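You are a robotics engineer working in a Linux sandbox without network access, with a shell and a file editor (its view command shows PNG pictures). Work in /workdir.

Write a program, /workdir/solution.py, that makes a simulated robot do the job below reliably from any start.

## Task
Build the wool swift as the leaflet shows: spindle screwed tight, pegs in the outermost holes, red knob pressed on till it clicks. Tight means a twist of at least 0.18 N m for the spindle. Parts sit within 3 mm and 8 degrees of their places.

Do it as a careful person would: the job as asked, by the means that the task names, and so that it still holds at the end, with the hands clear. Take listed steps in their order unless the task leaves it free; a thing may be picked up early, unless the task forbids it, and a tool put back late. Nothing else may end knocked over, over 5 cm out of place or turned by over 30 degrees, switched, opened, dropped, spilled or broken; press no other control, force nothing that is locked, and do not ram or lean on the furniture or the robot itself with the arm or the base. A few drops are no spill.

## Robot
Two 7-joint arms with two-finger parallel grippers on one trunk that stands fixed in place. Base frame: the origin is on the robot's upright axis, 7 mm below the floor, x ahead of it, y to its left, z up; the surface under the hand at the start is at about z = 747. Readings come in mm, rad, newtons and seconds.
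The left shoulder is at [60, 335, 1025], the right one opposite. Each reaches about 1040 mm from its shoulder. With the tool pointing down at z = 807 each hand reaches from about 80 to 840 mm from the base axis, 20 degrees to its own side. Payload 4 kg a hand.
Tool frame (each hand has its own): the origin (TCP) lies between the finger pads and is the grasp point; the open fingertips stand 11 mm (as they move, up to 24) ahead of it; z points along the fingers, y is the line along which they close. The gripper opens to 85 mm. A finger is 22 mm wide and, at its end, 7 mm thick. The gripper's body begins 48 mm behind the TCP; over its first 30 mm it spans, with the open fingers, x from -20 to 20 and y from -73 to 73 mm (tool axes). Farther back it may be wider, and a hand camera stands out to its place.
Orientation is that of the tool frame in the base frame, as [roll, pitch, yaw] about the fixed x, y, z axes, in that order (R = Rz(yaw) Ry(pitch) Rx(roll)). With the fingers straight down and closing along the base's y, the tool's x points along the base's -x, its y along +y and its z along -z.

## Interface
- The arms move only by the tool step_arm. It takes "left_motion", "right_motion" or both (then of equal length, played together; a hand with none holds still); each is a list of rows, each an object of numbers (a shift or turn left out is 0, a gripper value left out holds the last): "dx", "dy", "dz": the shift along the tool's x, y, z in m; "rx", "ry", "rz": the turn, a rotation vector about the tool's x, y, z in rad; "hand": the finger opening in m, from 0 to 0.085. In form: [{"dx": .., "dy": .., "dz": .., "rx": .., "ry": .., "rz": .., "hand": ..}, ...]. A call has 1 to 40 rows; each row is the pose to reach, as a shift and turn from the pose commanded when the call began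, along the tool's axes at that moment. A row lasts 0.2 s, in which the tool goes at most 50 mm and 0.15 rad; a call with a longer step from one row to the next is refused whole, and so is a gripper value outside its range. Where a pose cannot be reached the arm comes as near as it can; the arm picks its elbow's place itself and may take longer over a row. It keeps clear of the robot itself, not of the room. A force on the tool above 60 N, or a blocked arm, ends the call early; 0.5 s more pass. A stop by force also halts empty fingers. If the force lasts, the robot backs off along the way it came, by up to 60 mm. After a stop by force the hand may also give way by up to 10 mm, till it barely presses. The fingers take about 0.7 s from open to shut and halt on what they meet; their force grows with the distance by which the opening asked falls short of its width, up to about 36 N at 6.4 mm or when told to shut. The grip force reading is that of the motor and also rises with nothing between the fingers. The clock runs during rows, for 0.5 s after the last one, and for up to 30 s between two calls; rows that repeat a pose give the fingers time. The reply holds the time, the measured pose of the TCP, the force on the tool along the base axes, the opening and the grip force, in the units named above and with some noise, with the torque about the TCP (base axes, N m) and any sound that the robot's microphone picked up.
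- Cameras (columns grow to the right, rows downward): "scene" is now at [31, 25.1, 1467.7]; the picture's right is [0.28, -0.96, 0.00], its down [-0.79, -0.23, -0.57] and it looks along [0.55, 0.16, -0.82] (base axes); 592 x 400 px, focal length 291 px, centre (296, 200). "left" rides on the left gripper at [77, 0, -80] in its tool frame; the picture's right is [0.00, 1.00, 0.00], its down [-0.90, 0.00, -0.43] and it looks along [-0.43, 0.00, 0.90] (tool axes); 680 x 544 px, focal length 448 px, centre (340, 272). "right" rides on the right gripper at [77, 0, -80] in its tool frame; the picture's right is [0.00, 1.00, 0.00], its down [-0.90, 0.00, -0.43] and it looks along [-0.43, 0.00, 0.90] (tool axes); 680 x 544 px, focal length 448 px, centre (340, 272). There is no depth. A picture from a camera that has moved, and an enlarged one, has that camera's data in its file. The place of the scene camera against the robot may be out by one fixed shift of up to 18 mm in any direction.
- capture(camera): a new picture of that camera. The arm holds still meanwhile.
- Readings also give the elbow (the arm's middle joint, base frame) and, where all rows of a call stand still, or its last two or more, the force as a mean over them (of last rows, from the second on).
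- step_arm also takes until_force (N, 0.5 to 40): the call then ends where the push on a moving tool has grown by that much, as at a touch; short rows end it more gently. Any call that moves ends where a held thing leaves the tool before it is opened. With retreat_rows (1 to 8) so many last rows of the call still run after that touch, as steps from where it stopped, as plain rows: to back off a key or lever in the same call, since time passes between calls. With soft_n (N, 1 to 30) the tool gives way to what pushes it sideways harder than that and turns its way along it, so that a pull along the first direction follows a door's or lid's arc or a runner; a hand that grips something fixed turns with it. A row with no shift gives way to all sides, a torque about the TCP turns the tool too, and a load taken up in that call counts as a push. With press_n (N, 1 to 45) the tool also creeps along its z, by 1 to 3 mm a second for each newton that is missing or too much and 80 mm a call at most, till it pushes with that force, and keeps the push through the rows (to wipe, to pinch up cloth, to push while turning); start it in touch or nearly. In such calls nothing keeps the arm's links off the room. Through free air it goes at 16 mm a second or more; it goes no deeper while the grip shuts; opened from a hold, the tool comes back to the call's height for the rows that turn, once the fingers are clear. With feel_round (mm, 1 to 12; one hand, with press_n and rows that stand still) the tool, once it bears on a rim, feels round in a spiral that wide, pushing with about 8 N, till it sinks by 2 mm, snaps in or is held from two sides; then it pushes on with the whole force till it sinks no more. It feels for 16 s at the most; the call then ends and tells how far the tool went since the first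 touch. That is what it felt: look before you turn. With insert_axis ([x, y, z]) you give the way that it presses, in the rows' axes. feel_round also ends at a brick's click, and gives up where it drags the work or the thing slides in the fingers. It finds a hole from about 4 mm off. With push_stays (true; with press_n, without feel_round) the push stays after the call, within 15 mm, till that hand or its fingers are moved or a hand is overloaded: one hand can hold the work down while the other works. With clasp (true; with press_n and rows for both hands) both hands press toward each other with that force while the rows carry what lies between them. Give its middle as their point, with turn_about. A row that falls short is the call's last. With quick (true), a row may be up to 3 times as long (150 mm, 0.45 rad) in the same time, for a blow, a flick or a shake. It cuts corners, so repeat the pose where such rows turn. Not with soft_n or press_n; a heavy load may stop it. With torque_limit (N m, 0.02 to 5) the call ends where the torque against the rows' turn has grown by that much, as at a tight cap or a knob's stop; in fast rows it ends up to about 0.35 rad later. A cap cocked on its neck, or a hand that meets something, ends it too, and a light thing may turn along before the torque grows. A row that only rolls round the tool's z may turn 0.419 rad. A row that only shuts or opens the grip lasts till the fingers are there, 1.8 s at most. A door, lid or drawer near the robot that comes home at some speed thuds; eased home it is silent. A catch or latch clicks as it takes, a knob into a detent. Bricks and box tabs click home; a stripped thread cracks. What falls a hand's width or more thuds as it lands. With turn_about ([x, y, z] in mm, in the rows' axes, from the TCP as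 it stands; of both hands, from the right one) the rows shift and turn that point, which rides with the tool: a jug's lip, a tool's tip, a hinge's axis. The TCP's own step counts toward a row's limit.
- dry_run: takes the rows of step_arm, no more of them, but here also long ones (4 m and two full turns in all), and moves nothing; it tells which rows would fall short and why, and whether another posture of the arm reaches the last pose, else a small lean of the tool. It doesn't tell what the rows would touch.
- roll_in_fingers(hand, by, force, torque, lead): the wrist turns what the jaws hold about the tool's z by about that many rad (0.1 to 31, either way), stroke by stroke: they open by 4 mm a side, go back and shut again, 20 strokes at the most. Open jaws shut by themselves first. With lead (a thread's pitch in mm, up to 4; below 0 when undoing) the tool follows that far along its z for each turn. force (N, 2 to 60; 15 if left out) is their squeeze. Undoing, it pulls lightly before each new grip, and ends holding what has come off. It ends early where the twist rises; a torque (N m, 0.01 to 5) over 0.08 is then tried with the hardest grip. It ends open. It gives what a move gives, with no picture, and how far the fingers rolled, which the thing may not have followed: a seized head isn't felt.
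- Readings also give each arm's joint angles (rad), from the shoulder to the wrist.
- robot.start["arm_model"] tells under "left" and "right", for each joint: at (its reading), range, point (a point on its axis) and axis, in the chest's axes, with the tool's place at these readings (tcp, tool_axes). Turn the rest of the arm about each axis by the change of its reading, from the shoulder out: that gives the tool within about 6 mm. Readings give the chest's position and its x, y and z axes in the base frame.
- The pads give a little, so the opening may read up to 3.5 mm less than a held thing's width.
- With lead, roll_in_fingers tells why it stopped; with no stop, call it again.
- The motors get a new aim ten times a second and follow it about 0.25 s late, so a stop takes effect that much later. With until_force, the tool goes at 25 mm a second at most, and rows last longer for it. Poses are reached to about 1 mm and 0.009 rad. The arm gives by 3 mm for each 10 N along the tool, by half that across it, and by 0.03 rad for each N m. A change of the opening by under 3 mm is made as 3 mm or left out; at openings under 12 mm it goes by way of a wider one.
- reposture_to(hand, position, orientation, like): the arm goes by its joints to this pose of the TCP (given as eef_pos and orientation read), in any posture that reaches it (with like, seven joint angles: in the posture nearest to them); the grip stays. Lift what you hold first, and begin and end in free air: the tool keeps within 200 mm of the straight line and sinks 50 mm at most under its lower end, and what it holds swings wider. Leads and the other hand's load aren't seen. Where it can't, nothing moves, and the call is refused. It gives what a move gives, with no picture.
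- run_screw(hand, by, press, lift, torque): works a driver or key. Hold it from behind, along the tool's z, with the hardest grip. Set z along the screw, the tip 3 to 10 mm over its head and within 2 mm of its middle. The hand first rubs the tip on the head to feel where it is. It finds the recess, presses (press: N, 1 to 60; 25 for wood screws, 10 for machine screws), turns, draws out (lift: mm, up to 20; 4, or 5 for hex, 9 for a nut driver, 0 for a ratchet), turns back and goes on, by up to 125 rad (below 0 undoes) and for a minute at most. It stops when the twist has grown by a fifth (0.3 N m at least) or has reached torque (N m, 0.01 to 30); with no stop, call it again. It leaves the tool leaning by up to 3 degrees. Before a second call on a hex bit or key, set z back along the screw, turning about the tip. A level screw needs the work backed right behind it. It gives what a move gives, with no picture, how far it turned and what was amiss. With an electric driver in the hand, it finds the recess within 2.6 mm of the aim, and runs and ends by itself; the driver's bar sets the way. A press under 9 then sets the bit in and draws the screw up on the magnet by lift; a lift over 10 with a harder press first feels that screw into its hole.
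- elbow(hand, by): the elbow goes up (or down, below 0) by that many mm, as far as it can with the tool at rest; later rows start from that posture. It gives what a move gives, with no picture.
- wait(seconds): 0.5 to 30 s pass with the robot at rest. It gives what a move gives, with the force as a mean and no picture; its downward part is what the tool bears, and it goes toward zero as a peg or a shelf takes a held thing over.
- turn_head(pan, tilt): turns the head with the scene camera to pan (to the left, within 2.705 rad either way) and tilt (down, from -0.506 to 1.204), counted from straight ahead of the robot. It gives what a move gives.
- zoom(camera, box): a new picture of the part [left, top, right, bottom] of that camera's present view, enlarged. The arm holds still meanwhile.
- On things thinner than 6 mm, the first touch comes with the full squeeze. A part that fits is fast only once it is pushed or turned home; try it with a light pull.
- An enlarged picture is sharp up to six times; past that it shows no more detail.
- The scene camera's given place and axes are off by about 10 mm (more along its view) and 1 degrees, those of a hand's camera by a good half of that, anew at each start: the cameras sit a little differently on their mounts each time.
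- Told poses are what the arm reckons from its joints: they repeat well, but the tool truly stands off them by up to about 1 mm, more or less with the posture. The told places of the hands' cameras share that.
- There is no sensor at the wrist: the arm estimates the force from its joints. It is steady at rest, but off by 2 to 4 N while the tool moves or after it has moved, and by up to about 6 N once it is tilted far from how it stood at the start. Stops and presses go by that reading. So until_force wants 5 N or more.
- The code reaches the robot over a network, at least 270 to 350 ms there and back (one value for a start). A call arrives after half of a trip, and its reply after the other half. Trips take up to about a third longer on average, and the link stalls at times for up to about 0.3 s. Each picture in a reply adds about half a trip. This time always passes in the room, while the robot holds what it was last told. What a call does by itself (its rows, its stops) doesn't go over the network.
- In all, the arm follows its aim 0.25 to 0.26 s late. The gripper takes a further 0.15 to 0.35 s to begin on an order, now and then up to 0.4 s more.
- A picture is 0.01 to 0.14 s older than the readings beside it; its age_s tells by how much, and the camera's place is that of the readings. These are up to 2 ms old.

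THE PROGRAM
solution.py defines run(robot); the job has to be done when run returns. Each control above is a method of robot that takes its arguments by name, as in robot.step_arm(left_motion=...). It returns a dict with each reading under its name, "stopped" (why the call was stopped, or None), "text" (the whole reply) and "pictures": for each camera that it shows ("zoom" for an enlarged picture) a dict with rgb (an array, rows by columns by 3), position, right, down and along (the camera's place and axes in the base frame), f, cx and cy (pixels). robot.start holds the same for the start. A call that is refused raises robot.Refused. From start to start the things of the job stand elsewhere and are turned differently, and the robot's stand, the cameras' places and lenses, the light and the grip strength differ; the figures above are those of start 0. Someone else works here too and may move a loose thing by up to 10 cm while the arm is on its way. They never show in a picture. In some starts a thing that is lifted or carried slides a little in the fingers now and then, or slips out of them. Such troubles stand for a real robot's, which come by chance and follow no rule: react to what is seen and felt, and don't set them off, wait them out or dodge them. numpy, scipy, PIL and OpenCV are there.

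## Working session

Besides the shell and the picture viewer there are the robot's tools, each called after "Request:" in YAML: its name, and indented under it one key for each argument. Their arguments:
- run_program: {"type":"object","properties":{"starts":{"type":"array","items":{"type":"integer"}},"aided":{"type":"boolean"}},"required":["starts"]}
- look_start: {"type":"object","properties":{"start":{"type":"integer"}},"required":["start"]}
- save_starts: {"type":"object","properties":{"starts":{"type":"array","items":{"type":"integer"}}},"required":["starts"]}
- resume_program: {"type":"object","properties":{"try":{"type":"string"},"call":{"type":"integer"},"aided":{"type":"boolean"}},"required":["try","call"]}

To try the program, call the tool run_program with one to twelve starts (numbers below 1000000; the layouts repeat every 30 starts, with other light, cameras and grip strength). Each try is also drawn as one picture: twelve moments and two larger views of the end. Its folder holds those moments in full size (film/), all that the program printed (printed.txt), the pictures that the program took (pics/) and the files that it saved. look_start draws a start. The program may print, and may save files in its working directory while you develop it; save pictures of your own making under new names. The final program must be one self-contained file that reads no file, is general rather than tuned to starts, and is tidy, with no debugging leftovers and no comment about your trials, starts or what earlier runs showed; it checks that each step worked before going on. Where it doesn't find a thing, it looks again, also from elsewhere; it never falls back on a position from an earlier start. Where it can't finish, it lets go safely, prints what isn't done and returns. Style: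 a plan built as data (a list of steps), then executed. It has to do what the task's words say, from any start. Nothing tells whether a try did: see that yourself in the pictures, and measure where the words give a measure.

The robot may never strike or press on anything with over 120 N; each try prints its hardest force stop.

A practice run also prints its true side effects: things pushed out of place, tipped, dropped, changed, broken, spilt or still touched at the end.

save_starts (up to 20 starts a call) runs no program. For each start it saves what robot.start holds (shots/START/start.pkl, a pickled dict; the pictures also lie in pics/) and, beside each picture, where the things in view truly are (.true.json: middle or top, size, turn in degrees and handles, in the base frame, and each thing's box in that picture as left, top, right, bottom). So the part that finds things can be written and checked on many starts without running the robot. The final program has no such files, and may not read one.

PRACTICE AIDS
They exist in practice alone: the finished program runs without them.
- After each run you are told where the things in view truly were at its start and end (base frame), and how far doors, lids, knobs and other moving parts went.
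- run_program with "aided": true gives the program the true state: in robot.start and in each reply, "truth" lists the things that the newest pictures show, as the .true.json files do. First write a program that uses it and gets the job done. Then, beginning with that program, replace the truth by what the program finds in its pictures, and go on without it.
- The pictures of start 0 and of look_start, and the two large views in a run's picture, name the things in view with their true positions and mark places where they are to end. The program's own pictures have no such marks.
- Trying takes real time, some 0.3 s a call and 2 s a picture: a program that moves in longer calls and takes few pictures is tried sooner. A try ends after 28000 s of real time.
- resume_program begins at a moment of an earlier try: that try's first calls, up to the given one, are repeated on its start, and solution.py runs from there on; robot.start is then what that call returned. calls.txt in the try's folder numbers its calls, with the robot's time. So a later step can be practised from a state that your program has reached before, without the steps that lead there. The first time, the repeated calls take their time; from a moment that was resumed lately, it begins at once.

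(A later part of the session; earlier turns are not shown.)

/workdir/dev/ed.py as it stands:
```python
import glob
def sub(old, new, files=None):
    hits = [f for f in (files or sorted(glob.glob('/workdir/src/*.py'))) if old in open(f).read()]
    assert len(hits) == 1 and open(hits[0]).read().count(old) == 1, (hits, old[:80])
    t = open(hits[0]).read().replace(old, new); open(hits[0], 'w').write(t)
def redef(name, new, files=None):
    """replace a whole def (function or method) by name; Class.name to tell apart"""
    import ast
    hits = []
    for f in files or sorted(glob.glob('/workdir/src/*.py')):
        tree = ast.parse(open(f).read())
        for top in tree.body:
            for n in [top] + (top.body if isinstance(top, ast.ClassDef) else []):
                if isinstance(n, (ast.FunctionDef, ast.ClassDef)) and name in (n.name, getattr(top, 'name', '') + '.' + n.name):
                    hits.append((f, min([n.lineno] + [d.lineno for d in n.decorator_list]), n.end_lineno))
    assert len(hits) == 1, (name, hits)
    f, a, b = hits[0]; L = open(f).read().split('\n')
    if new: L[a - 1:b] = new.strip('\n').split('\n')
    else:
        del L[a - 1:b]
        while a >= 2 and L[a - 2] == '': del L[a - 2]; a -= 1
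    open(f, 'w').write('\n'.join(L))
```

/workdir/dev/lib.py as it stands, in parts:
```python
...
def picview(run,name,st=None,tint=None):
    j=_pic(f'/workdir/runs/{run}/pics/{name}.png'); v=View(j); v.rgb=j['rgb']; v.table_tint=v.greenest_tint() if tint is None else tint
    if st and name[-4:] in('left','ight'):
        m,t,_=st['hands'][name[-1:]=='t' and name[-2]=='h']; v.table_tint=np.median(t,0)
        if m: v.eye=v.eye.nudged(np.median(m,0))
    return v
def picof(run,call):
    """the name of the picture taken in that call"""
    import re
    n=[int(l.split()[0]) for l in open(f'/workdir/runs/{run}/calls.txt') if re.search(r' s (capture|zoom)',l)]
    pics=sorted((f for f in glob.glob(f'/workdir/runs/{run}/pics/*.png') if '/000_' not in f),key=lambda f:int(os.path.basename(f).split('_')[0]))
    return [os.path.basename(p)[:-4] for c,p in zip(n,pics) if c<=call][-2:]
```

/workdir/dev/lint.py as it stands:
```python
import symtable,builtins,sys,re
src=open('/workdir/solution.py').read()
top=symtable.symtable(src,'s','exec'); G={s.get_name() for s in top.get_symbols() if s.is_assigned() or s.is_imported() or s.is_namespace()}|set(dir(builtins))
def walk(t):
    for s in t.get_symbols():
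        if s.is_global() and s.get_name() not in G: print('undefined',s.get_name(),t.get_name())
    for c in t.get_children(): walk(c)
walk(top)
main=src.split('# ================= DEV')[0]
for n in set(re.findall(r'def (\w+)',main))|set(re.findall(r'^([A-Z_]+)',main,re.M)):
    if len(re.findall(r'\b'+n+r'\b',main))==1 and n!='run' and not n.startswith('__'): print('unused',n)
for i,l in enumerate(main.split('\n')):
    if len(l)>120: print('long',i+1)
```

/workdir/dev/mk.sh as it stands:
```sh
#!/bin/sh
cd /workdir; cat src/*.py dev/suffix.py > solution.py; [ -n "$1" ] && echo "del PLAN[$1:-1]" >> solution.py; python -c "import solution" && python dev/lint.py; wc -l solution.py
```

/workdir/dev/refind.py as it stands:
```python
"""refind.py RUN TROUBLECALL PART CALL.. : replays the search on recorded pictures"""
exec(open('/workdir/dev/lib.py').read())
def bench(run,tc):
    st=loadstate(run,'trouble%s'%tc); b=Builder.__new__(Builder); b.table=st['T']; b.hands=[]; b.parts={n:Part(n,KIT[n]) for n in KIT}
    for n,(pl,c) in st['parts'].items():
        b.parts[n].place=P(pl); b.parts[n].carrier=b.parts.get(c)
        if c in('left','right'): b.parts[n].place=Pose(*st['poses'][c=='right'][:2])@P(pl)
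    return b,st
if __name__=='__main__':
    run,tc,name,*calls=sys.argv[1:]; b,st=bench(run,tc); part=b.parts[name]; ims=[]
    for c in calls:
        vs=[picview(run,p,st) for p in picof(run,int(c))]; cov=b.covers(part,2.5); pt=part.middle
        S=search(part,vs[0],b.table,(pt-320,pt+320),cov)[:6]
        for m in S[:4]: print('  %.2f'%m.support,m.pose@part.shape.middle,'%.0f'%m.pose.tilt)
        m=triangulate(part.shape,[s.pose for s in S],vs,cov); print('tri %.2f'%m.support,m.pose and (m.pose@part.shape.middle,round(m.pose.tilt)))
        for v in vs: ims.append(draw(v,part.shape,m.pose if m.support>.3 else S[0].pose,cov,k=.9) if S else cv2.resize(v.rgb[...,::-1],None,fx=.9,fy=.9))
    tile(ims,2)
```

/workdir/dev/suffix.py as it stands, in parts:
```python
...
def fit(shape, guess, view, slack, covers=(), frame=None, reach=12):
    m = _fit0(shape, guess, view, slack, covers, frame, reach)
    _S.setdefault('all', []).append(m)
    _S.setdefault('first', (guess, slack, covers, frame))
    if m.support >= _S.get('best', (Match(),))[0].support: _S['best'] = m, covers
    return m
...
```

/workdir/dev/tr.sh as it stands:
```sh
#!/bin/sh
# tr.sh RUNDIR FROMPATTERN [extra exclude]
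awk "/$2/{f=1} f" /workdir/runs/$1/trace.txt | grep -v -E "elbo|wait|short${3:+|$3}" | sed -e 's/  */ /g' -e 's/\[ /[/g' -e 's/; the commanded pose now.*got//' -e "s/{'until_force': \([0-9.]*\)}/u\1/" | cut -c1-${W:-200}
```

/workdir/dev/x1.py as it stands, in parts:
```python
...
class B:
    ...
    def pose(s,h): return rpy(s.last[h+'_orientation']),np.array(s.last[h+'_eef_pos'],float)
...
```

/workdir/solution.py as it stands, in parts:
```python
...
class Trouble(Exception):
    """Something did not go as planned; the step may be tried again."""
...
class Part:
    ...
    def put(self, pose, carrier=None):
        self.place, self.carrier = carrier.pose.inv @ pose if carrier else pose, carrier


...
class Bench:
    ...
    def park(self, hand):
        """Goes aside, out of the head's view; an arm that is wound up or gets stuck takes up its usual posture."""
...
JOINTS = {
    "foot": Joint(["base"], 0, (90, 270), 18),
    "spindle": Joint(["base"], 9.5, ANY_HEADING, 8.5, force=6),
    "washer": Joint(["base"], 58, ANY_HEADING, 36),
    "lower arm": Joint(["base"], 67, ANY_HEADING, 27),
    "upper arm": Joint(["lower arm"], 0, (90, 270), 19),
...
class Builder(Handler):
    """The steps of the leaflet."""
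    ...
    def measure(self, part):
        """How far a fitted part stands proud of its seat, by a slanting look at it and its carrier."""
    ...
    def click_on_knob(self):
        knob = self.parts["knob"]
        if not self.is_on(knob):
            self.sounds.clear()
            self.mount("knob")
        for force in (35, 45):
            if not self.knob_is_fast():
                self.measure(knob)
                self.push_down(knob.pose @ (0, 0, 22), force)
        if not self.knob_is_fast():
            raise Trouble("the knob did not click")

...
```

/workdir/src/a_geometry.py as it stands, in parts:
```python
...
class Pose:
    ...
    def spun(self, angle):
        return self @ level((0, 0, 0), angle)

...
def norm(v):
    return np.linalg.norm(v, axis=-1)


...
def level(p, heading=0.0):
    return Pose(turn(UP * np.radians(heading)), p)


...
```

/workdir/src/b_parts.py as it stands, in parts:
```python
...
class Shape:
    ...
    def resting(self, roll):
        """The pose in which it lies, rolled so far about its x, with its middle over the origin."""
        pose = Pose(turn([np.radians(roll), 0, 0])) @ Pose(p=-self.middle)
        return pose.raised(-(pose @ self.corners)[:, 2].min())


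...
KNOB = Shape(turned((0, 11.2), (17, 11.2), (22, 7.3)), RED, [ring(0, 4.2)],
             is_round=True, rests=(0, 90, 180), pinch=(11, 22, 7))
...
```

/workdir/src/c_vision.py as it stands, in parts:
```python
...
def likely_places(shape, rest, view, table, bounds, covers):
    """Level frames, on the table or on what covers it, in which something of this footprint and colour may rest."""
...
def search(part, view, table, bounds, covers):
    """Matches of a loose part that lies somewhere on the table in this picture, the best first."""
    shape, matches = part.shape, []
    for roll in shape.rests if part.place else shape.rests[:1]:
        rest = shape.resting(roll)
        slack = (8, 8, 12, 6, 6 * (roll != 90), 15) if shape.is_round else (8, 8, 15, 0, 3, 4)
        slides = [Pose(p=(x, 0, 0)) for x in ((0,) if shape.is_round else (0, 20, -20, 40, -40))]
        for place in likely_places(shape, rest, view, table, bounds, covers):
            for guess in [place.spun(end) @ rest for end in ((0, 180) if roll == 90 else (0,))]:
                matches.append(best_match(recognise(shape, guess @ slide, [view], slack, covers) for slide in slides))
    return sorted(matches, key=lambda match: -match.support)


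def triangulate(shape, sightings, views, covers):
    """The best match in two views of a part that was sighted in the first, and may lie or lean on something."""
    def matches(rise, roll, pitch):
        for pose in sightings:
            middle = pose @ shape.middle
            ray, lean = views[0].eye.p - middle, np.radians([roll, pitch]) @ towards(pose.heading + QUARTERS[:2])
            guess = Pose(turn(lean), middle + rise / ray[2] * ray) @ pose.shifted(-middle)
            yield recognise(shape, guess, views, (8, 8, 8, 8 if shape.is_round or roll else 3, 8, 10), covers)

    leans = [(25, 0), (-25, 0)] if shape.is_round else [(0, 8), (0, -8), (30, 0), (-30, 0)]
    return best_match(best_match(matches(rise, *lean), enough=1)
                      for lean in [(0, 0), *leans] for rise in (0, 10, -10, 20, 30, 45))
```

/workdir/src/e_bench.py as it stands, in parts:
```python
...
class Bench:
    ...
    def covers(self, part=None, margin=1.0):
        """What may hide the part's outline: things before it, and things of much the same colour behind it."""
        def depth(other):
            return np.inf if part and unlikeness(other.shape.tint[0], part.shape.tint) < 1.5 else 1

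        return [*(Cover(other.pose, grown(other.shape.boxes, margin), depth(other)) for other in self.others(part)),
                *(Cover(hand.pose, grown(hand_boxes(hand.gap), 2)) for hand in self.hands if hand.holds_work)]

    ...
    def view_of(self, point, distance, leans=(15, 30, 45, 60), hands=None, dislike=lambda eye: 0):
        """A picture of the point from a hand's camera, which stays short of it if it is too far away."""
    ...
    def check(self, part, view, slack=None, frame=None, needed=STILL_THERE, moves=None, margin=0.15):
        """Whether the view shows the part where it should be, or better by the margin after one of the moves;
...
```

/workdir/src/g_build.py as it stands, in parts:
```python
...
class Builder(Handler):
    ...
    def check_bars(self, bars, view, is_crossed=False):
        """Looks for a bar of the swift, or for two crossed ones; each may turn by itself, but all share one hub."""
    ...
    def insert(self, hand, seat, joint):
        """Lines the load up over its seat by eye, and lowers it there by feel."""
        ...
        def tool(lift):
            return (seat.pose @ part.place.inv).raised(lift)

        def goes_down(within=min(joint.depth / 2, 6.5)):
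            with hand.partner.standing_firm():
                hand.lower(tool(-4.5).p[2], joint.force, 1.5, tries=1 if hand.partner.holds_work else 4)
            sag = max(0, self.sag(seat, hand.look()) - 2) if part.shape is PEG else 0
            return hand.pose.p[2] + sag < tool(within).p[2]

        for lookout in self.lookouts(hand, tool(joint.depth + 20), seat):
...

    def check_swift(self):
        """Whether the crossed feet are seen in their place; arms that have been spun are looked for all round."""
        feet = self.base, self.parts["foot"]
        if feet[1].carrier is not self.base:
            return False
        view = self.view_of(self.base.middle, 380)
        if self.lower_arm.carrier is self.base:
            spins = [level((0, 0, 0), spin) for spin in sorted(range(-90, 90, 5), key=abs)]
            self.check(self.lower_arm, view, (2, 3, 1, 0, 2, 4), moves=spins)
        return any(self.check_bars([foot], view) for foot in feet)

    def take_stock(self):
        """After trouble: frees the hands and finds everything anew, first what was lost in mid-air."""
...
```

View /workdir/tmp/m.png

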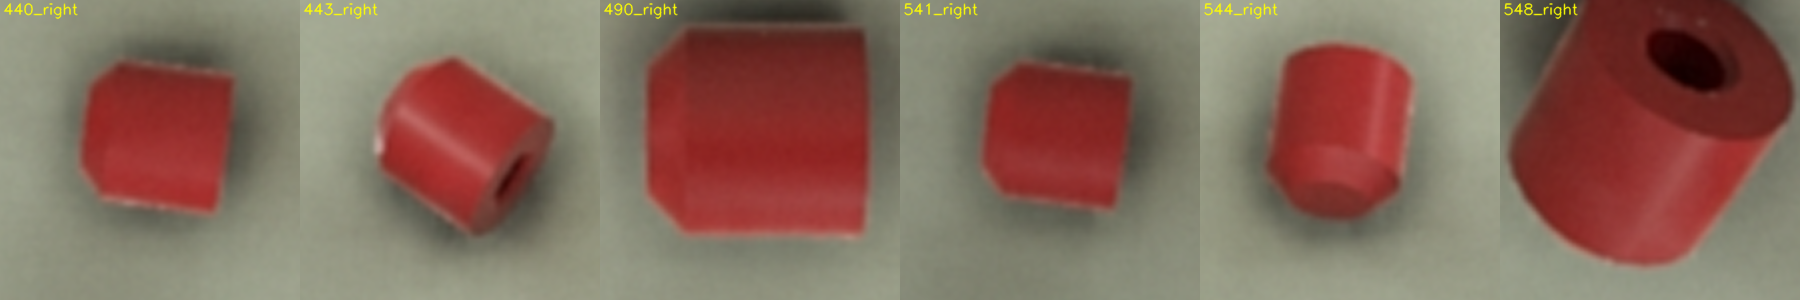

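```bash
cd /workdir && export OMP_NUM_THREADS=1 OPENBLAS_NUM_THREADS=1; cat > tmp/h.py <<'E'
import sys; sys.path.insert(0,'/workdir/dev')
from refind import *
run='046_start77'; b,st=bench(run,441); part=b.parts['knob']; ims=[]
for c in (395,494):
    vs=[picview(run,p,st) for p in picof(run,c)]; cov=b.covers(part,2.5); pt=part.middle
    S=search(part,vs[0],b.table,(pt-320,pt+320),cov)
    for m in S[:8]: print('  %.2f'%m.support,m.pose@part.shape.middle,'%.0f %.0f'%(m.pose.tilt,m.pose.heading))
    print([ (p.p,p.heading) for p in likely_places(KNOB,KNOB.resting(90),vs[0],b.table,(pt-320,pt+320),cov)])
    for h in range(0,360,30):
        g=level((668,-290,b.table.height),h)@KNOB.resting(90)
        m1=fit(KNOB,g,vs[:1],(8,8,12,6,0,15),cov); m=fit(KNOB,g,vs,(8,8,8,8,8,10),cov); print(h,'%.2f %.0f | %.2f'%(m1.support,m1.pose.heading,m.support),m.pose@KNOB.middle,'%.0f %.0f'%(m.pose.tilt,m.pose.heading))
E
python tmp/h.py
```

```text
  0.91 [ 670.6  -289.21  758.33] 91 127
  0.90 [ 670.07 -289.76  758.29] 91 -52
  0.82 [ 670.08 -289.33  760.85] 0 48
  0.58 [ 670.2  -289.4   760.65] 180 48
[(array([ 670.52, -290.02,  747.42]), np.float64(-48.000000000000036))]
0 0.51 3 | 0.47 [ 671.26 -289.05  755.2 ] 90 5
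30 0.82 34 | 0.79 [ 670.69 -289.91  757.64] 88 35
60 0.76 48 | 0.69 [ 670.67 -290.08  758.58] 90 52
90 0.50 94 | 0.48 [ 669.42 -289.44  756.18] 90 90
120 0.91 124 | 0.46 [ 671.37 -289.21  758.73] 89 122
150 0.72 137 | 0.51 [ 669.25 -289.78  759.55] 90 152
180 0.54 -175 | 0.46 [ 668.88 -289.59  758.17] 91 -180
210 0.97 -144 | 0.98 [ 669.92 -289.19  758.61] 89 -144
240 0.99 -139 | 0.86 [ 669.8  -289.38  758.98] 90 -135
270 0.52 -84 | 0.44 [ 670.28 -288.4   759.58] 90 -87
300 0.88 -55 | 0.56 [ 670.32 -289.    761.03] 92 -57
330 0.86 -44 | 0.52 [ 669.75 -290.27  754.9 ] 89 -39
  0.93 [ 670.76 -289.    757.98] 91 128
  0.90 [ 670.22 -289.4   758.77] 90 -52
  0.84 [ 670.39 -288.87  760.76] 0 48
  0.65 [ 670.24 -288.63  760.35] 179 48
[(array([ 670.52, -290.02,  747.42]), np.float64(-48.000000000000036))]
0 0.53 5 | 0.42 [ 670.69 -289.05  763.99] 89 4
30 0.79 34 | 0.74 [ 670.3  -289.84  762.46] 88 34
60 0.79 47 | 0.61 [ 670.33 -290.48  762.  ] 89 55
90 0.49 93 | 0.39 [ 670.11 -291.69  761.56] 88 89
120 0.92 125 | 0.58 [ 670.73 -289.08  762.72] 92 125
150 0.85 135 | 0.51 [ 670.06 -289.33  759.02] 91 142
180 0.52 -174 | 0.45 [ 669.29 -290.5   757.78] 89 -179
210 0.98 -144 | 0.97 [ 669.97 -289.34  759.29] 89 -144
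240 0.96 -138 | 0.95 [ 669.96 -289.44  759.25] 90 -135
270 0.58 -81 | 0.47 [ 670.86 -289.18  757.58] 91 -90
300 0.88 -55 | 0.64 [ 670.06 -289.44  757.02] 92 -55
330 0.81 -42 | 0.60 [ 670.42 -290.17  764.13] 89 -39
```

```bash
cd /workdir && export OMP_NUM_THREADS=1 OPENBLAS_NUM_THREADS=1; cat runs/0[2-4]*/printed.txt | grep "left the tool" | cut -d: -f1 | sed 's/peg ./peg/' | sort | uniq -c; grep -l "STEP push peg 4" runs/*/trace.txt | wc -l; grep -h "see knob  *ok\|see knob HELD ok" runs/04[0-5]*/trace.txt | sed 's/HELD//' | awk '{print $6}' | sort -n | head -8 | tr '\n' ' '; ls runs/046_start77/*.pkl; cat dev/plan.py; grep "examine knob" runs/046_start77/trace.txt | tail -4 | cut -c1-150
```

```text
      4 cross the foot over the base
      6 cross the upper arm over it
     11 lay the base where there is room
      3 press the knob on till it clicks
      3 put the lower arm on
      1 put the washer on
      2 screw the spindle in tight
55
0.50 0.51 0.56 0.58 0.59 0.60 0.62 0.65 runs/046_start77/checks.pkl
runs/046_start77/state2.pkl
runs/046_start77/trouble288.pkl
runs/046_start77/trouble370.pkl
runs/046_start77/trouble441.pkl
runs/046_start77/trouble529.pkl
runs/046_start77/trouble646.pkl
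runs/046_start77/trouble660.pkl
runs/046_start77/trouble745.pkl
runs/046_start77/trouble760.pkl
"""offline planner check: no vision, perfect robot"""
exec(open('/workdir/dev/lib.py').read())
import time
class Fake:
    class Refused(Exception): pass
    def __init__(s,k):
        s.start=pickle.load(open(f'/workdir/shots/{k}/start.pkl','rb')); s.t=0
        s.pose={h:Pose(Rotation.from_euler('xyz',s.start[h+'_orientation']).as_matrix(),s.start[h+'_eef_pos']) for h in('left','right')}
        s.mount={h:s.pose[h].inv@View(s.start['pictures'][h]).eye for h in s.pose}; s.gap=dict(left=85,right=85); s.b=None; s.width=30
    def reply(s):
        r={'text':'rose to the torque','stopped':None,'fingers rolled':28}
        for h,p in s.pose.items():
            H=s.b and getattr(s.b,h)
            r.update({h+'_orientation':Rotation.from_matrix(p.R).as_euler('xyz'),h+'_eef_pos':p.p,h+'_finger_gap':s.gap[h],
              h+'_joint angles':np.radians([0,30,0,90,0,60,-H.sign*H.posture(p)[2] if H else 145]),h+'_elbow':H.wrist_and_elbow(p)[1] if H else 0})
        return r
    def step_arm(s,**kw):
        for h in s.pose:
            m=kw.get(h+'_motion')
            if m and 'hand' in m[-1]: s.gap[h]=m[-1]['hand']*1000 or s.width
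            elif m: s.t+=len(m)*.2+1; v=list(m[-1].values()); s.pose[h]=s.pose[h]@Pose(turn(v[3:]),np.array(v[:3])*1000)
        return dict(s.reply(),heard='snap' if kw.get('press_n',0)>30 else '')
    def capture(s,camera):
        e=s.pose[camera]@s.mount[camera]
        return dict(pictures={camera:dict(s.start['pictures'][camera],position=e.p,right=e.x,down=e.y,along=e.z)})
    def __getattr__(s,n): return lambda **k: s.reply()
Bench.check=lambda *a,**k: True
def tool_in_picture(*a): return Match()
_c=Handler.close_on
def _close(s,hand,tool,width): hand.robot.width=width; _c(s,hand,tool,width)
Handler.close_on=_close
NOTE=[]
_l=Handler.lay_down
def _lay(s,hand,goals):
    if hand.load.name!='base': NOTE.append('relay '+hand.load.name)
    _l(s,hand,goals)
Handler.lay_down=_lay
_r=Bench.routes
def _routes(s,hand,goal):
    first=True
    for r in _r(s,hand,goal):
        if len(r)==3 and first: NOTE.append('via:%s'%(hand.load and hand.load.name)); first=False
        yield r
Bench.routes=_routes
_i=Builder.insert
def _ins(s,hand,seat,j):
    if hand.load.name=='spindle': NOTE.append('lean%s%.0f'%(hand.side[0],180-(seat.pose@hand.load.place.inv).tilt))
    _i(s,hand,seat,j)
Builder.insert=_ins
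HIGH={}
_f=Hand.follow
def _follow(s,path,**o):
    if s.load:
        z=max((p@s.load.place@s.load.shape.corners)[:,2].min() for p in path)-s.robot.b.table.height
        HIGH[s.load.name]=max(HIGH.get(s.load.name,0),z)
    return _f(s,path,**o)
Hand.follow=_follow
def setup(k):
    r=Fake(k); b=Builder(r); r.b=b
    T=[t for kk in (k,k+30) for c in('scene','left','right') if os.path.exists(f'/workdir/shots/{kk}') for t in json.load(open(f'/workdir/shots/{kk}/pics/000_{c}.true.json'))['things']]
    T0=json.load(open(f'/workdir/shots/{k}/pics/000_scene.true.json'))['things']
    g=lambda n,f=lambda t:True:[t for t in T if t['name']==n and f(t)][0]
    z=g('swift base')['foot_top_z'][0]
    v=View(r.start['pictures']['scene']); v.table_tint=np.median(top_view(v,(400,-300),(700,400),z,10)[0].reshape(-1,3),0) if k==9 else v.greenest_tint(); b.table=Table([v],z)
    for n,t in dict(base=g('swift base'),foot=g('cross foot'),**{'lower arm':g('swift arm',lambda t:t['tilt']<90),'upper arm':g('swift arm',lambda t:t['tilt']>90)}).items():
        b.parts[n].place=level((*t['centre'][:2],z),t['yaw'])
    t=g('drilled block'); bl=level((*t['centre'][:2],z),t['yaw']); pg=np.mean([t['centre'] for t in T0 if t['name']=='skein peg'],0)
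    b.parts['block'].place=bl if (bl.inv@pg)[0]<0 else bl.spun(180)
    for n,p in PLACES_ON_BLOCK.items(): b.parts[n].place,b.parts[n].carrier=Pose(p=p),b.parts['block']
    t=g('spindle'); b.parts['spindle'].place=level((*t['centre'][:2],z),t['yaw'])@SPINDLE.resting(90)
    L=[t for t in T if t['name']=='leaflet']
    lp=level((*L[0]['centre'][:2],z),L[0]['yaw']+90) if L else level((b.table.bounds[0][0]+570,-30,z),0)
    c=[lp@(x,y,h) for x in range(-100,260,15) for y in range(-225,226,15) for h in range(10,300,20) if h<30+2.2*(x+100) and (abs(y)==225 or h>min(275,2.2*(x+100)-10))]
    c+=[np.array(t['centre'])+(x,y,h) for t in T0 if t['name']=='wool ball' for x in(-35,0,35) for y in(-45,0,45) for h in (0,40,80)]
    b.table.clutter=np.array(c)
    for h in b.hands: b.park(h)
    return b
def topview(b,k):
    im=np.zeros((330,470,3),np.uint8)+30
    f=lambda p:(int(235-p[1]/3.2),int(325-p[0]/3.2))
    g=np.array([(x,y,0) for x in range(100,1100,3) for y in range(-760,760,3)])
    for p in g[b.table.bears(g)]: cv2.circle(im,f(p),1,(80,95,80),-1)
    for p in b.table.clutter: cv2.circle(im,f(p),1,(255,int(p[2]-740)%256,255),-1)
    for n,P_ in b.parts.items():
        for p in P_.skin: cv2.circle(im,f(p),1,(0,0,255) if n in('spindle','knob') else (255,255,255) if P_.shape.is_round else (0,200,255) if 'arm' in n else (255,100,0) if n=='base' else (0,100,200),-1)
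    for h in b.hands: cv2.polylines(im,[np.array([f(p) for p in [h.pose.p,*h.wrist_and_elbow(h.pose),h.shoulder]])],False,(0,255,0),2)
    return label(im,str(k))
def play(k,b=None):
    NOTE.clear(); HIGH.clear(); t0=time.process_time()
    try: b=b or setup(k)
    except IndexError: return '%d no truth'%k
    for title,step,*a in PLAN[1:]:
        try: step(b,*a)
        except Trouble as e: NOTE.append('FAIL %s: %s'%(title[:16],e)); break
    cv2.imwrite('/workdir/tmp/top%d.png'%k,topview(b,k))
    return '%d site %s h%.0f cpu %.0f t %.0f %s'%(k,b.base.pose.p[:2].round(),b.base.pose.heading,time.process_time()-t0,b.left.robot.t,' '.join(NOTE)+' H '+' '.join('%s%d'%(n[0],z) for n,z in HIGH.items()))
if __name__=='__main__':
    from multiprocessing import Pool
    ks=[int(a) for a in sys.argv[1:]] or range(30)
    with Pool(2) as p:
        for l in p.imap(play,ks): print(l,flush=True)
725 1816  examine knob [ 750.  -280.   747.4] False  ERR [1.  0.1 8. ] yaw -113 tilt 90
733 1835  examine knob [350.  -60.  747.4] False  ERR [1.  0.1 8. ] yaw -113 tilt 90
738 1846  examine knob [550.  -60.  747.4] True [562.6  -2.7 755.7] h157.0 t87.6 ERR [ 1.9  0.4 -2.8] yaw -113 tilt 90
757 1909  examine knob [566.9   7.4 767.4] True [562.7  -2.5 759.3] h157.0 t87.5 ERR [2.  0.7 0.9] yaw -113 tilt 90
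```

```bash
cd /workdir && cat > tmp/e.py <<'E'
import sys; sys.path.insert(0,'/workdir/dev')
from ed import *
redef('check_swift', '''
    def check_swift(self):
        """Whether the crossed feet, or the arms that hide them, are seen in their place; the arms may have spun."""
        feet = self.base, self.parts["foot"]
        if feet[1].carrier is not self.base:
            return False
        view = self.view_of(self.base.middle, 380)
        spins = [level((0, 0, 0), spin) for spin in sorted(range(-90, 90, 5), key=abs)]
        if self.lower_arm.carrier is self.base and self.check(self.lower_arm, view, (2, 3, 1, 0, 2, 4), moves=spins):
            return True
        return any(self.check_bars([foot], view) for foot in feet)
''')
sub('''        for place in likely_places(shape, rest, view, table, bounds, covers):
            for guess in [place.spun(end) @ rest for end in ((0, 180) if roll == 90 else (0,))]:
''', '''        # A footprint does not tell which way a thing on its side points, least of all the knob's square one.
        spins = range(0, 360, 360 if roll != 90 else 30 if shape is KNOB else 180)
        for place in likely_places(shape, rest, view, table, bounds, covers):
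            for guess in [place.spun(spin) @ rest for spin in spins]:
''')
sub('''for lean in [(0, 0), *leans] for rise''', '''for lean in [(0, 0), *leans * (shape is not KNOB)] for rise''')
sub('''            return hand.pose.p[2] + sag < tool(within).p[2]
''', '''            off = hand.pose.p - tool(0).p
            return off[2] + sag < within and norm(off[:2]) < 8
''')
E
python tmp/e.py && sh dev/mk.sh && export OMP_NUM_THREADS=1 OPENBLAS_NUM_THREADS=1 && time python dev/refind.py 046_start77 441 knob 395 494; W=175 sh dev/tr.sh 046_start77 "^521 " "see (peg|block|washer|base|foot)|examine (block|base)|turn r" | head -30
```

```text
1957 solution.py
  0.99 [ 670.21 -289.34  757.85] 89
  0.97 [ 670.28 -289.2   757.98] 90
  0.91 [ 670.6  -289.21  758.33] 91
  0.90 [ 670.07 -289.76  758.29] 91
tri 1.00 (array([ 669.95, -289.21,  758.57]), 89)
  0.97 [ 670.24 -289.08  758.02] 89
  0.97 [ 670.3  -288.97  758.07] 90
  0.93 [ 670.76 -289.    757.98] 91
  0.90 [ 670.22 -289.4   758.77] 90
tri 0.97 (array([ 669.94, -289.33,  759.31]), 89)
521 1320 step r [492.2, 18.6, 865.5] F [-2.6, -0.1, -0.4] g 22.0 u7.0 ["stopped in row 4 (right hand): touch"]
521 1320 inserted [492.2 18.6 865.5] h13.3 t0.2 [9.7 2.4]
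529 1337 see lower arm ok 0.91 [496.5 29.6 814.2] h-76.4 t0.1 d [3.1 1. -0.2] [0.3 0.1 0.2] ERR [0.5 -1.4 0.2]
529 1337 see upper arm ok 1.00 [496.1 31.1 814.2] h-165.9 t0.2 d [-0.4 1.5 -0.1] [-0. 0.1 0.2] ERR [0.1 0.1 0.2]
529 1337 see knob FAIL 0.00 [496.1 31.1 840.2] h88.4 t0.0 d [0. 0. 7.5] [-0. 0. -0.] ERR [-3.9 18.1 10.2]
529 1337 TROUBLE the knob is not seen in its place
533 1345 see lower arm ok 0.99 [496.1 31. 814.1] h-76.3 t0.0 d [-0. -0.1 -0. ] [-0.2 -0. 0.1] ERR [0.1 0. 0.1]
538 1354 examine knob [496.1 31.1 767.4] True [503.7 12.2 829.5] h84.8 t23.6 ERR [-0.7 -0.6 -1.4] yaw 103 tilt 90
609 1550 pick knob
613 1562 see knob ok 0.54 [503.6 11.9 829.5] h84.8 t23.6 d [-0.1 -0.3 -0. ] [0. 0. 0.] ERR [-0.8 -0.9 -1.4]
616 1570 step l [492.4, 12.9, 854.9] F [-0.8, -0.8, -0.5] g 44.5 u8 
617 1572 step l [492.5, 12.4, 856.4] F [-1.1, -3.1, 3.5] g 26.2 
618 1574 picked left [480.5 13.3 882.8] h-52.6 t23.7 twist 7/23
618 1574 insert knob
620 1579 see knob HELD FAIL 0.36 [469.5 78.3 861.9] h119.9 t0.1 d [-0.1 0. 0. ] [-0. -0. 0.] ERR [-1.5 1.3 -1.1]
620 1579 see lower arm ok 0.96 [497.5 31.2 814.4] h-71.1 t0.3 d [0.1 0.3 -0. ] [0.4 0.1 4.2] ERR [0.5 -1.8 0.4]
620 1579 see upper arm ok 0.90 [497. 32.9 814.4] h-162.2 t0.4 d [-0.5 1.7 -0. ] [0. -0.1 -1.6] ERR [-0. -0.1 0.4]
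626 1590 step l [497.7, 33.0, 868.6] F [-0.5, 0.4, 2.1] g 26.2 u7.0 ["stopped in row 8 (left hand): touch"]
627 1591 step l [497.9, 33.0, 868.5] F [-0.8, -0.2, 1.8] g 26.2 u7.0 ["stopped in row 5 (left hand): touch"]
629 1594 step l [498.2, 32.8, 868.4] F [0.3, 0.7, 7.3] g 26.2 {'press_n': 8} 
630 1596 step l [498.4, 33.1, 864.6] F [0.2, -0.1, -0.5] g 22.0 u7.0 ["stopped in row 5 (left hand): touch"]
631 1598 step l [497.5, 32.6, 864.4] F [-1.0, 0.1, -0.5] g 22.0 u7.0 ["stopped in row 4 (left hand): touch"]
631 1598 inserted [497.5 32.6 864.4] h-11.2 t0.5 [0.4 3.4]
637 1608 see lower arm ok 0.96 [497.5 32.6 814.4] h-71.1 t0.1 d [0.5 -0.3 -0. ] [-0.2 -0.1 -0. ] ERR [0.5 -0.4 0.4]
637 1608 see upper arm ok 0.99 [497.4 32.9 814.4] h-162.1 t0.2 d [-0.1 0.3 -0. ] [-0. 0.1 0.1] ERR [0.4 -0.1 0.4]
637 1608 see knob ok 0.73 [497.3 32.8 840.3] h123.9 t0.5 d [-0.1 -0.1 7.4] [0.4 -0.2 -0. ] ERR [1.3 -0.3 -0.7]
637 1608 MEASURE knob [0.2 7.4]
639 1615 step l [497.3, 32.7, 911.1] F [-0.3, 0.6, 0.1] g 0.0 
641 1619 step l [496.8, 32.3, 886.0] F [-0.3, -0.4, 3.2] g 0.0 u6 
642 1622 step l [500.9, 29.9, 885.2] F [0.1, 1.1, 34.4] g 0.0 {'press_n': 35} 
real	0m1.875s
user	0m1.837s
sys	0m0.044s
```

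```bash
cd /workdir && grep -h "MEASURE knob" runs/04*/trace.txt | tr -d '[]' | awk '{print $NF}' | sort -n | tr '\n' ' '; cat > tmp/e.py <<'E'
import sys; sys.path.insert(0,'/workdir/dev')
from ed import *
sub('''                self.measure(knob)
''', '''                if self.measure(knob) > JOINTS["knob"].depth - 3:
                    knob.put(knob.pose)
                    raise Trouble("the knob has not slid onto the spindle")
''')
E
python tmp/e.py && sh dev/mk.sh && echo "FAULTS[:] = ['upper arm', 'knob']" >> solution.py
```

```text
-1.4 -1.3 -0.4 -0.4 -0.3 -0.3 -0.2 -0.2 -0.2 -0.2 -0.2 -0.2 -0.2 -0.1 -0.1 -0.1 -0.1 -0. -0. 0. 0. 0. 0. 0. 0. 0. 0.1 0.1 0.1 0.1 0.2 0.2 0.2 0.2 0.3 0.3 0.3 0.3 0.5 0.7 7.4 1959 solution.py
```

Request:
run_program:
  starts: [91,92,93,94,95,107]
  aided: true

```text
start 91: the program ran to its end; ended at 1448 s after 556 calls; force stops 0; side effects: none; picture: runs/047_start91/film.png
truly, at the start (base frame, mm): swift base middle [574.0, -30.0, 742.0], turned 165.0 degrees; cross foot middle [679.0, 95.0, 742.0], turned 165.0 degrees; thick washer middle [540.0, -307.0, 758.0], turned 147.0 degrees; swift arm middle [810.0, 211.0, 741.0], turned 5.0 degrees; swift arm middle [673.0, 317.0, 741.0], turned 12.0 degrees; skein peg middle [508.0, -209.0, 795.0], turned 147.0 degrees; skein peg middle [550.0, -236.0, 795.0], turned 147.0 degrees; skein peg middle [592.0, -263.0, 795.0], turned 147.0 degrees; skein peg middle [634.0, -290.0, 795.0], turned 147.0 degrees; spindle middle [740.0, -361.0, 752.0], turned 85.0 degrees; red knob middle [596.0, -343.0, 764.0], turned -123.0 degrees; drilled block middle [552.0, -279.0, 746.0], turned -123.0 degrees
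truly, at the end (base frame, mm): swift base middle [533.0, 78.0, 742.0], turned -166.0 degrees; cross foot middle [533.0, 78.0, 742.0], turned 105.0 degrees; thick washer middle [533.0, 78.0, 796.0], turned -62.0 degrees; swift arm middle [532.0, 78.0, 808.0], turned 60.0 degrees; swift arm middle [533.0, 78.0, 808.0], turned -30.0 degrees; skein peg middle [714.0, -28.0, 858.0], turned -90.0 degrees; skein peg middle [639.0, 259.0, 858.0], turned -1.0 degrees; skein peg middle [351.0, 185.0, 858.0], turned 90.0 degrees; skein peg middle [425.0, -104.0, 858.0], turned 164.0 degrees; spindle middle [533.0, 78.0, 783.0], turned 144.0 degrees; red knob middle [533.0, 78.0, 828.0], turned 60.0 degrees; drilled block middle [551.0, -279.0, 746.0], turned -123.0 degrees
cross the upper arm over it: injected slip
press the knob on till it clicks: injected slip
The swift is built.

start 92: the program ran to its end; ended at 1338 s after 533 calls; force stops 0; side effects: none; picture: runs/047_start92/film.png
truly, at the start (base frame, mm): swift base middle [556.0, 1.0, 740.0], turned 79.0 degrees; cross foot middle [450.0, 122.0, 740.0], turned -87.0 degrees; thick washer middle [514.0, -332.0, 755.0], turned 167.0 degrees; swift arm middle [674.0, 11.0, 739.0], turned 86.0 degrees; swift arm middle [696.0, 312.0, 739.0], turned -16.0 degrees; skein peg middle [450.0, -251.0, 793.0], turned 167.0 degrees; skein peg middle [499.0, -262.0, 793.0], turned 167.0 degrees; skein peg middle [548.0, -273.0, 793.0], turned 167.0 degrees; skein peg middle [597.0, -284.0, 793.0], turned 167.0 degrees; spindle middle [617.0, -467.0, 750.0], turned 120.0 degrees; red knob middle [579.0, -347.0, 762.0], turned -103.0 degrees; drilled block middle [516.0, -301.0, 744.0],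 turned -103.0 degrees; wool ball middle [778.0, -597.0, 761.0], turned -137.0 degrees; wool ball middle [829.0, -502.0, 761.0], turned 173.0 degrees; leaflet middle [847.0, -22.0, 864.0], turned -97.0 degrees
truly, at the end (base frame, mm): swift base middle [455.0, 48.0, 740.0], turned 75.0 degrees; cross foot middle [455.0, 48.0, 740.0], turned -16.0 degrees; thick washer middle [455.0, 48.0, 793.0], turned -46.0 degrees; swift arm middle [455.0, 49.0, 806.0], turned -60.0 degrees; swift arm middle [455.0, 48.0, 806.0], turned -149.0 degrees; skein peg middle [351.0, 231.0, 856.0], turned 0.0 degrees; skein peg middle [635.0, 156.0, 856.0], turned 31.0 degrees; skein peg middle [274.0, -59.0, 856.0], turned 91.0 degrees; skein peg middle [559.0, -134.0, 856.0], turned 164.0 degrees; spindle middle [455.0, 48.0, 780.0], turned 32.0 degrees; red knob middle [455.0, 48.0, 826.0], turned 53.0 degrees; drilled block middle [514.0, -303.0, 744.0], turned -103.0 degrees; wool ball middle [778.0, -597.0, 761.0], turned -137.0 degrees
cross the upper arm over it: injected slip
press the knob on till it clicks: injected slip
The swift is built.

start 93: the program ran to its end; ended at 1282 s after 513 calls; force stops 0; side effects: none; picture: runs/047_start93/film.png
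truly, at the start (base frame, mm): swift base middle [569.0, -25.0, 755.0], turned 41.0 degrees; cross foot middle [541.0, 115.0, 755.0], turned -169.0 degrees; thick washer middle [530.0, -379.0, 771.0], turned -168.0 degrees; swift arm middle [557.0, 295.0, 754.0], turned -2.0 degrees; swift arm middle [572.0, 402.0, 754.0], turned 13.0 degrees; skein peg middle [439.0, -332.0, 808.0], turned -168.0 degrees; skein peg middle [488.0, -322.0, 808.0], turned -168.0 degrees; skein peg middle [536.0, -311.0, 808.0], turned -168.0 degrees; skein peg middle [585.0, -301.0, 808.0], turned -168.0 degrees; spindle middle [684.0, -278.0, 765.0], turned 166.0 degrees; red knob middle [596.0, -365.0, 777.0], turned -78.0 degrees; drilled block middle [519.0, -351.0, 759.0], turned -78.0 degrees
truly, at the end (base frame, mm): swift base middle [518.0, -16.0, 755.0], turned -17.0 degrees; cross foot middle [518.0, -16.0, 755.0], turned 75.0 degrees; thick washer middle [518.0, -16.0, 808.0], turned -79.0 degrees; swift arm middle [518.0, -16.0, 821.0], turned 29.0 degrees; swift arm middle [518.0, -16.0, 821.0], turned 118.0 degrees; skein peg middle [702.0, 85.0, 871.0], turned -106.0 degrees; skein peg middle [420.0, 170.0, 871.0], turned -16.0 degrees; skein peg middle [333.0, -116.0, 871.0], turned 74.0 degrees; skein peg middle [616.0, -201.0, 871.0], turned -167.0 degrees; spindle middle [518.0, -16.0, 796.0], turned 25.0 degrees; red knob middle [518.0, -16.0, 841.0], turned -15.0 degrees; drilled block middle [519.0, -351.0, 759.0], turned -78.0 degrees
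cross the upper arm over it: injected slip
press the knob on till it clicks: injected slip
The swift is built.

start 94: the program ran to its end; ended at 1375 s after 562 calls; force stops 0; side effects: none; picture: runs/047_start94/film.png
truly, at the start (base frame, mm): swift base middle [638.0, -102.0, 753.0], turned 41.0 degrees; cross foot middle [491.0, -67.0, 753.0], turned -89.0 degrees; thick washer middle [585.0, -353.0, 769.0], turned 176.0 degrees; swift arm middle [643.0, 239.0, 752.0], turned 2.0 degrees; swift arm middle [634.0, 364.0, 752.0], turned 4.0 degrees; skein peg middle [509.0, -282.0, 806.0], turned 176.0 degrees; skein peg middle [559.0, -286.0, 806.0], turned 176.0 degrees; skein peg middle [609.0, -289.0, 806.0], turned 176.0 degrees; skein peg middle [659.0, -292.0, 806.0], turned 176.0 degrees; spindle middle [629.0, -495.0, 763.0], turned 5.0 degrees; red knob middle [652.0, -357.0, 775.0], turned -94.0 degrees; drilled block middle [582.0, -322.0, 757.0], turned -94.0 degrees
truly, at the end (base frame, mm): swift base middle [468.0, 29.0, 754.0], turned 60.0 degrees; cross foot middle [468.0, 29.0, 753.0], turned -30.0 degrees; thick washer middle [468.0, 29.0, 807.0], turned -63.0 degrees; swift arm middle [468.0, 29.0, 819.0], turned 106.0 degrees; swift arm middle [468.0, 29.0, 819.0], turned 17.0 degrees; skein peg middle [669.0, 90.0, 869.0], turned -103.0 degrees; skein peg middle [412.0, 231.0, 869.0], turned -14.0 degrees; skein peg middle [268.0, -32.0, 869.0], turned 77.0 degrees; skein peg middle [525.0, -173.0, 869.0], turned -179.0 degrees; spindle middle [468.0, 29.0, 794.0], turned -3.0 degrees; red knob middle [468.0, 29.0, 840.0], turned -39.0 degrees; drilled block middle [582.0, -323.0, 757.0], turned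 -94.0 degrees
lay the base where there is room: the right hand was stopped: stopped in row 10 (right hand): the held thing left the tool; the commanded pose is now the measured one
cross the upper arm over it: injected slip
press the knob on till it clicks: injected slip
The swift is built.

start 95: the program ran to its end; ended at 1450 s after 569 calls; force stops 0; side effects: none; picture: runs/047_start95/film.png
truly, at the start (base frame, mm): swift base middle [393.0, 34.0, 747.0], turned 58.0 degrees; cross foot middle [611.0, 176.0, 747.0], turned 135.0 degrees; thick washer middle [546.0, -377.0, 763.0], turned 152.0 degrees; swift arm middle [594.0, 349.0, 746.0], turned -5.0 degrees; swift arm middle [555.0, 435.0, 746.0], turned -3.0 degrees; skein peg middle [505.0, -282.0, 800.0], turned 152.0 degrees; skein peg middle [550.0, -305.0, 800.0], turned 152.0 degrees; skein peg middle [594.0, -328.0, 800.0], turned 152.0 degrees; skein peg middle [638.0, -352.0, 800.0], turned 152.0 degrees; spindle middle [426.0, -365.0, 759.0], turned 119.0 degrees; red knob middle [605.0, -408.0, 769.0], turned -118.0 degrees; drilled block middle [555.0, -348.0, 751.0], turned -118.0 degrees; leaflet middle [851.0, 19.0, 871.0], turned -91.0 degrees
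truly, at the end (base frame, mm): swift base middle [468.0, 32.0, 747.0], turned 74.0 degrees; cross foot middle [468.0, 32.0, 747.0], turned 163.0 degrees; thick washer middle [468.0, 32.0, 801.0], turned -48.0 degrees; swift arm middle [468.0, 32.0, 813.0], turned 29.0 degrees; swift arm middle [468.0, 32.0, 813.0], turned 119.0 degrees; skein peg middle [651.0, 135.0, 863.0], turned -90.0 degrees; skein peg middle [368.0, 216.0, 863.0], turned -1.0 degrees; skein peg middle [285.0, -70.0, 863.0], turned 90.0 degrees; skein peg middle [569.0, -151.0, 863.0], turned 163.0 degrees; spindle middle [468.0, 32.0, 788.0], turned 33.0 degrees; red knob middle [468.0, 32.0, 833.0], turned 5.0 degrees; drilled block middle [555.0, -348.0, 751.0], turned -118.0 degrees; wool ball middle [814.0, -492.0, 768.0], turned -131.0 degrees
cross the upper arm over it: injected slip
press the knob on till it clicks: injected slip
The swift is built.

start 107: the program ran to its end; ended at 1731 s after 656 calls; force stops 0; side effects: none; picture: runs/047_start107/film.png
truly, at the start (base frame, mm): swift base middle [594.0, -127.0, 745.0], turned -25.0 degrees; cross foot middle [381.0, 28.0, 745.0], turned -78.0 degrees; thick washer middle [497.0, -378.0, 761.0], turned -162.0 degrees; swift arm middle [563.0, 258.0, 744.0], turned 12.0 degrees; swift arm middle [500.0, 387.0, 744.0], turned -3.0 degrees; skein peg middle [401.0, -342.0, 798.0], turned -162.0 degrees; skein peg middle [448.0, -326.0, 798.0], turned -162.0 degrees; skein peg middle [496.0, -310.0, 798.0], turned -162.0 degrees; skein peg middle [543.0, -295.0, 798.0], turned -162.0 degrees; spindle middle [665.0, -277.0, 755.0], turned -76.0 degrees; red knob middle [561.0, -357.0, 767.0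], turned -72.0 degrees; drilled block middle [483.0, -351.0, 749.0], turned -72.0 degrees
truly, at the end (base frame, mm): swift base middle [486.0, 28.0, 745.0], turned 105.0 degrees; cross foot middle [486.0, 28.0, 745.0], turned -165.0 degrees; thick washer middle [486.0, 28.0, 799.0], turned -62.0 degrees; swift arm middle [486.0, 28.0, 811.0], turned 60.0 degrees; swift arm middle [486.0, 28.0, 811.0], turned 150.0 degrees; skein peg middle [669.0, -78.0, 861.0], turned -75.0 degrees; skein peg middle [593.0, 209.0, 861.0], turned 0.0 degrees; skein peg middle [304.0, 133.0, 861.0], turned 90.0 degrees; skein peg middle [379.0, -155.0, 861.0], turned -150.0 degrees; spindle middle [486.0, 28.0, 786.0], turned -127.0 degrees; red knob middle [486.0, 28.0, 831.0], turned -82.0 degrees; drilled block middle [483.0, -352.0, 749.0], turned -71.0 degrees
cross the upper arm over it: injected slip
cross the upper arm over it: the upper arm could not be taken where it lay
press the knob on till it clicks: injected slip
The swift is built.
```

```bash
cd /workdir && sed -n '433,437p' runs/045_start77/calls.txt | cut -c1-100; cat src/*.py > solution.py && cat >> solution.py <<'E'


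def run(robot):
    b = Builder(robot)
    print(b.right.joints.round(), b.right.pose.p)
    b.park(b.right)
    print(b.right.joints.round(), b.right.pose.p, b.left.gap)
E
```

```text
433 1211.5 s step_arm
434 1213.8 s step_arm
435 1219.9 s step_arm
436 1221.4 s step_arm
437 1222.9 s step_arm
```

Request:
resume_program:
  try: "045_start77"
  call: 434
  aided: true

```text
start 77: the program ran to its end; ended at 1237 s after 9 calls; force stops 0; side effects: swift arm2 is still touched; picture: runs/048_start77/film.png
truly, at the start (base frame, mm): swift base middle [594.0, -127.0, 756.0], turned -25.0 degrees; cross foot middle [381.0, 28.0, 756.0], turned -78.0 degrees; thick washer middle [497.0, -378.0, 771.0], turned -162.0 degrees; swift arm middle [563.0, 258.0, 755.0], turned 12.0 degrees; swift arm middle [500.0, 387.0, 755.0], turned -3.0 degrees; skein peg middle [401.0, -342.0, 809.0], turned -162.0 degrees; skein peg middle [448.0, -326.0, 809.0], turned -162.0 degrees; skein peg middle [496.0, -310.0, 809.0], turned -162.0 degrees; skein peg middle [543.0, -295.0, 809.0], turned -162.0 degrees; spindle middle [665.0, -277.0, 765.0], turned -76.0 degrees; red knob middle [561.0, -357.0, 778.0], turned -72.0 degrees; drilled block middle [483.0, -351.0, 760.0], turned -72.0 degrees; leaflet middle [850.0, -27.0, 880.0], turned -86.0 degrees
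truly, at the end (base frame, mm): swift base middle [500.0, 31.0, 756.0], turned 106.0 degrees; cross foot middle [500.0, 31.0, 756.0], turned -166.0 degrees; swift arm middle [499.0, 31.0, 822.0], turned -72.0 degrees; swift arm middle [471.0, -39.0, 962.0], turned 150.0 degrees; skein peg middle [401.0, -342.0, 809.0], turned -162.0 degrees; skein peg middle [448.0, -326.0, 809.0], turned -162.0 degrees; skein peg middle [496.0, -310.0, 809.0], turned -162.0 degrees; skein peg middle [543.0, -295.0, 809.0], turned -162.0 degrees; drilled block middle [483.0, -351.0, 760.0], turned -72.0 degrees; leaflet middle [850.0, -27.0, 880.0], turned -86.0 degrees; wool ball middle [835.0, -520.0, 777.0], turned -128.0 degrees
[ -17.   61.    1.   87.  109. -102.   60.] [ 543.5 -177.9  962.8]
[-24.  19.  -0.  88.   0.  72. 114.] [ 460.2 -509.8 1017.4] 30.0
```

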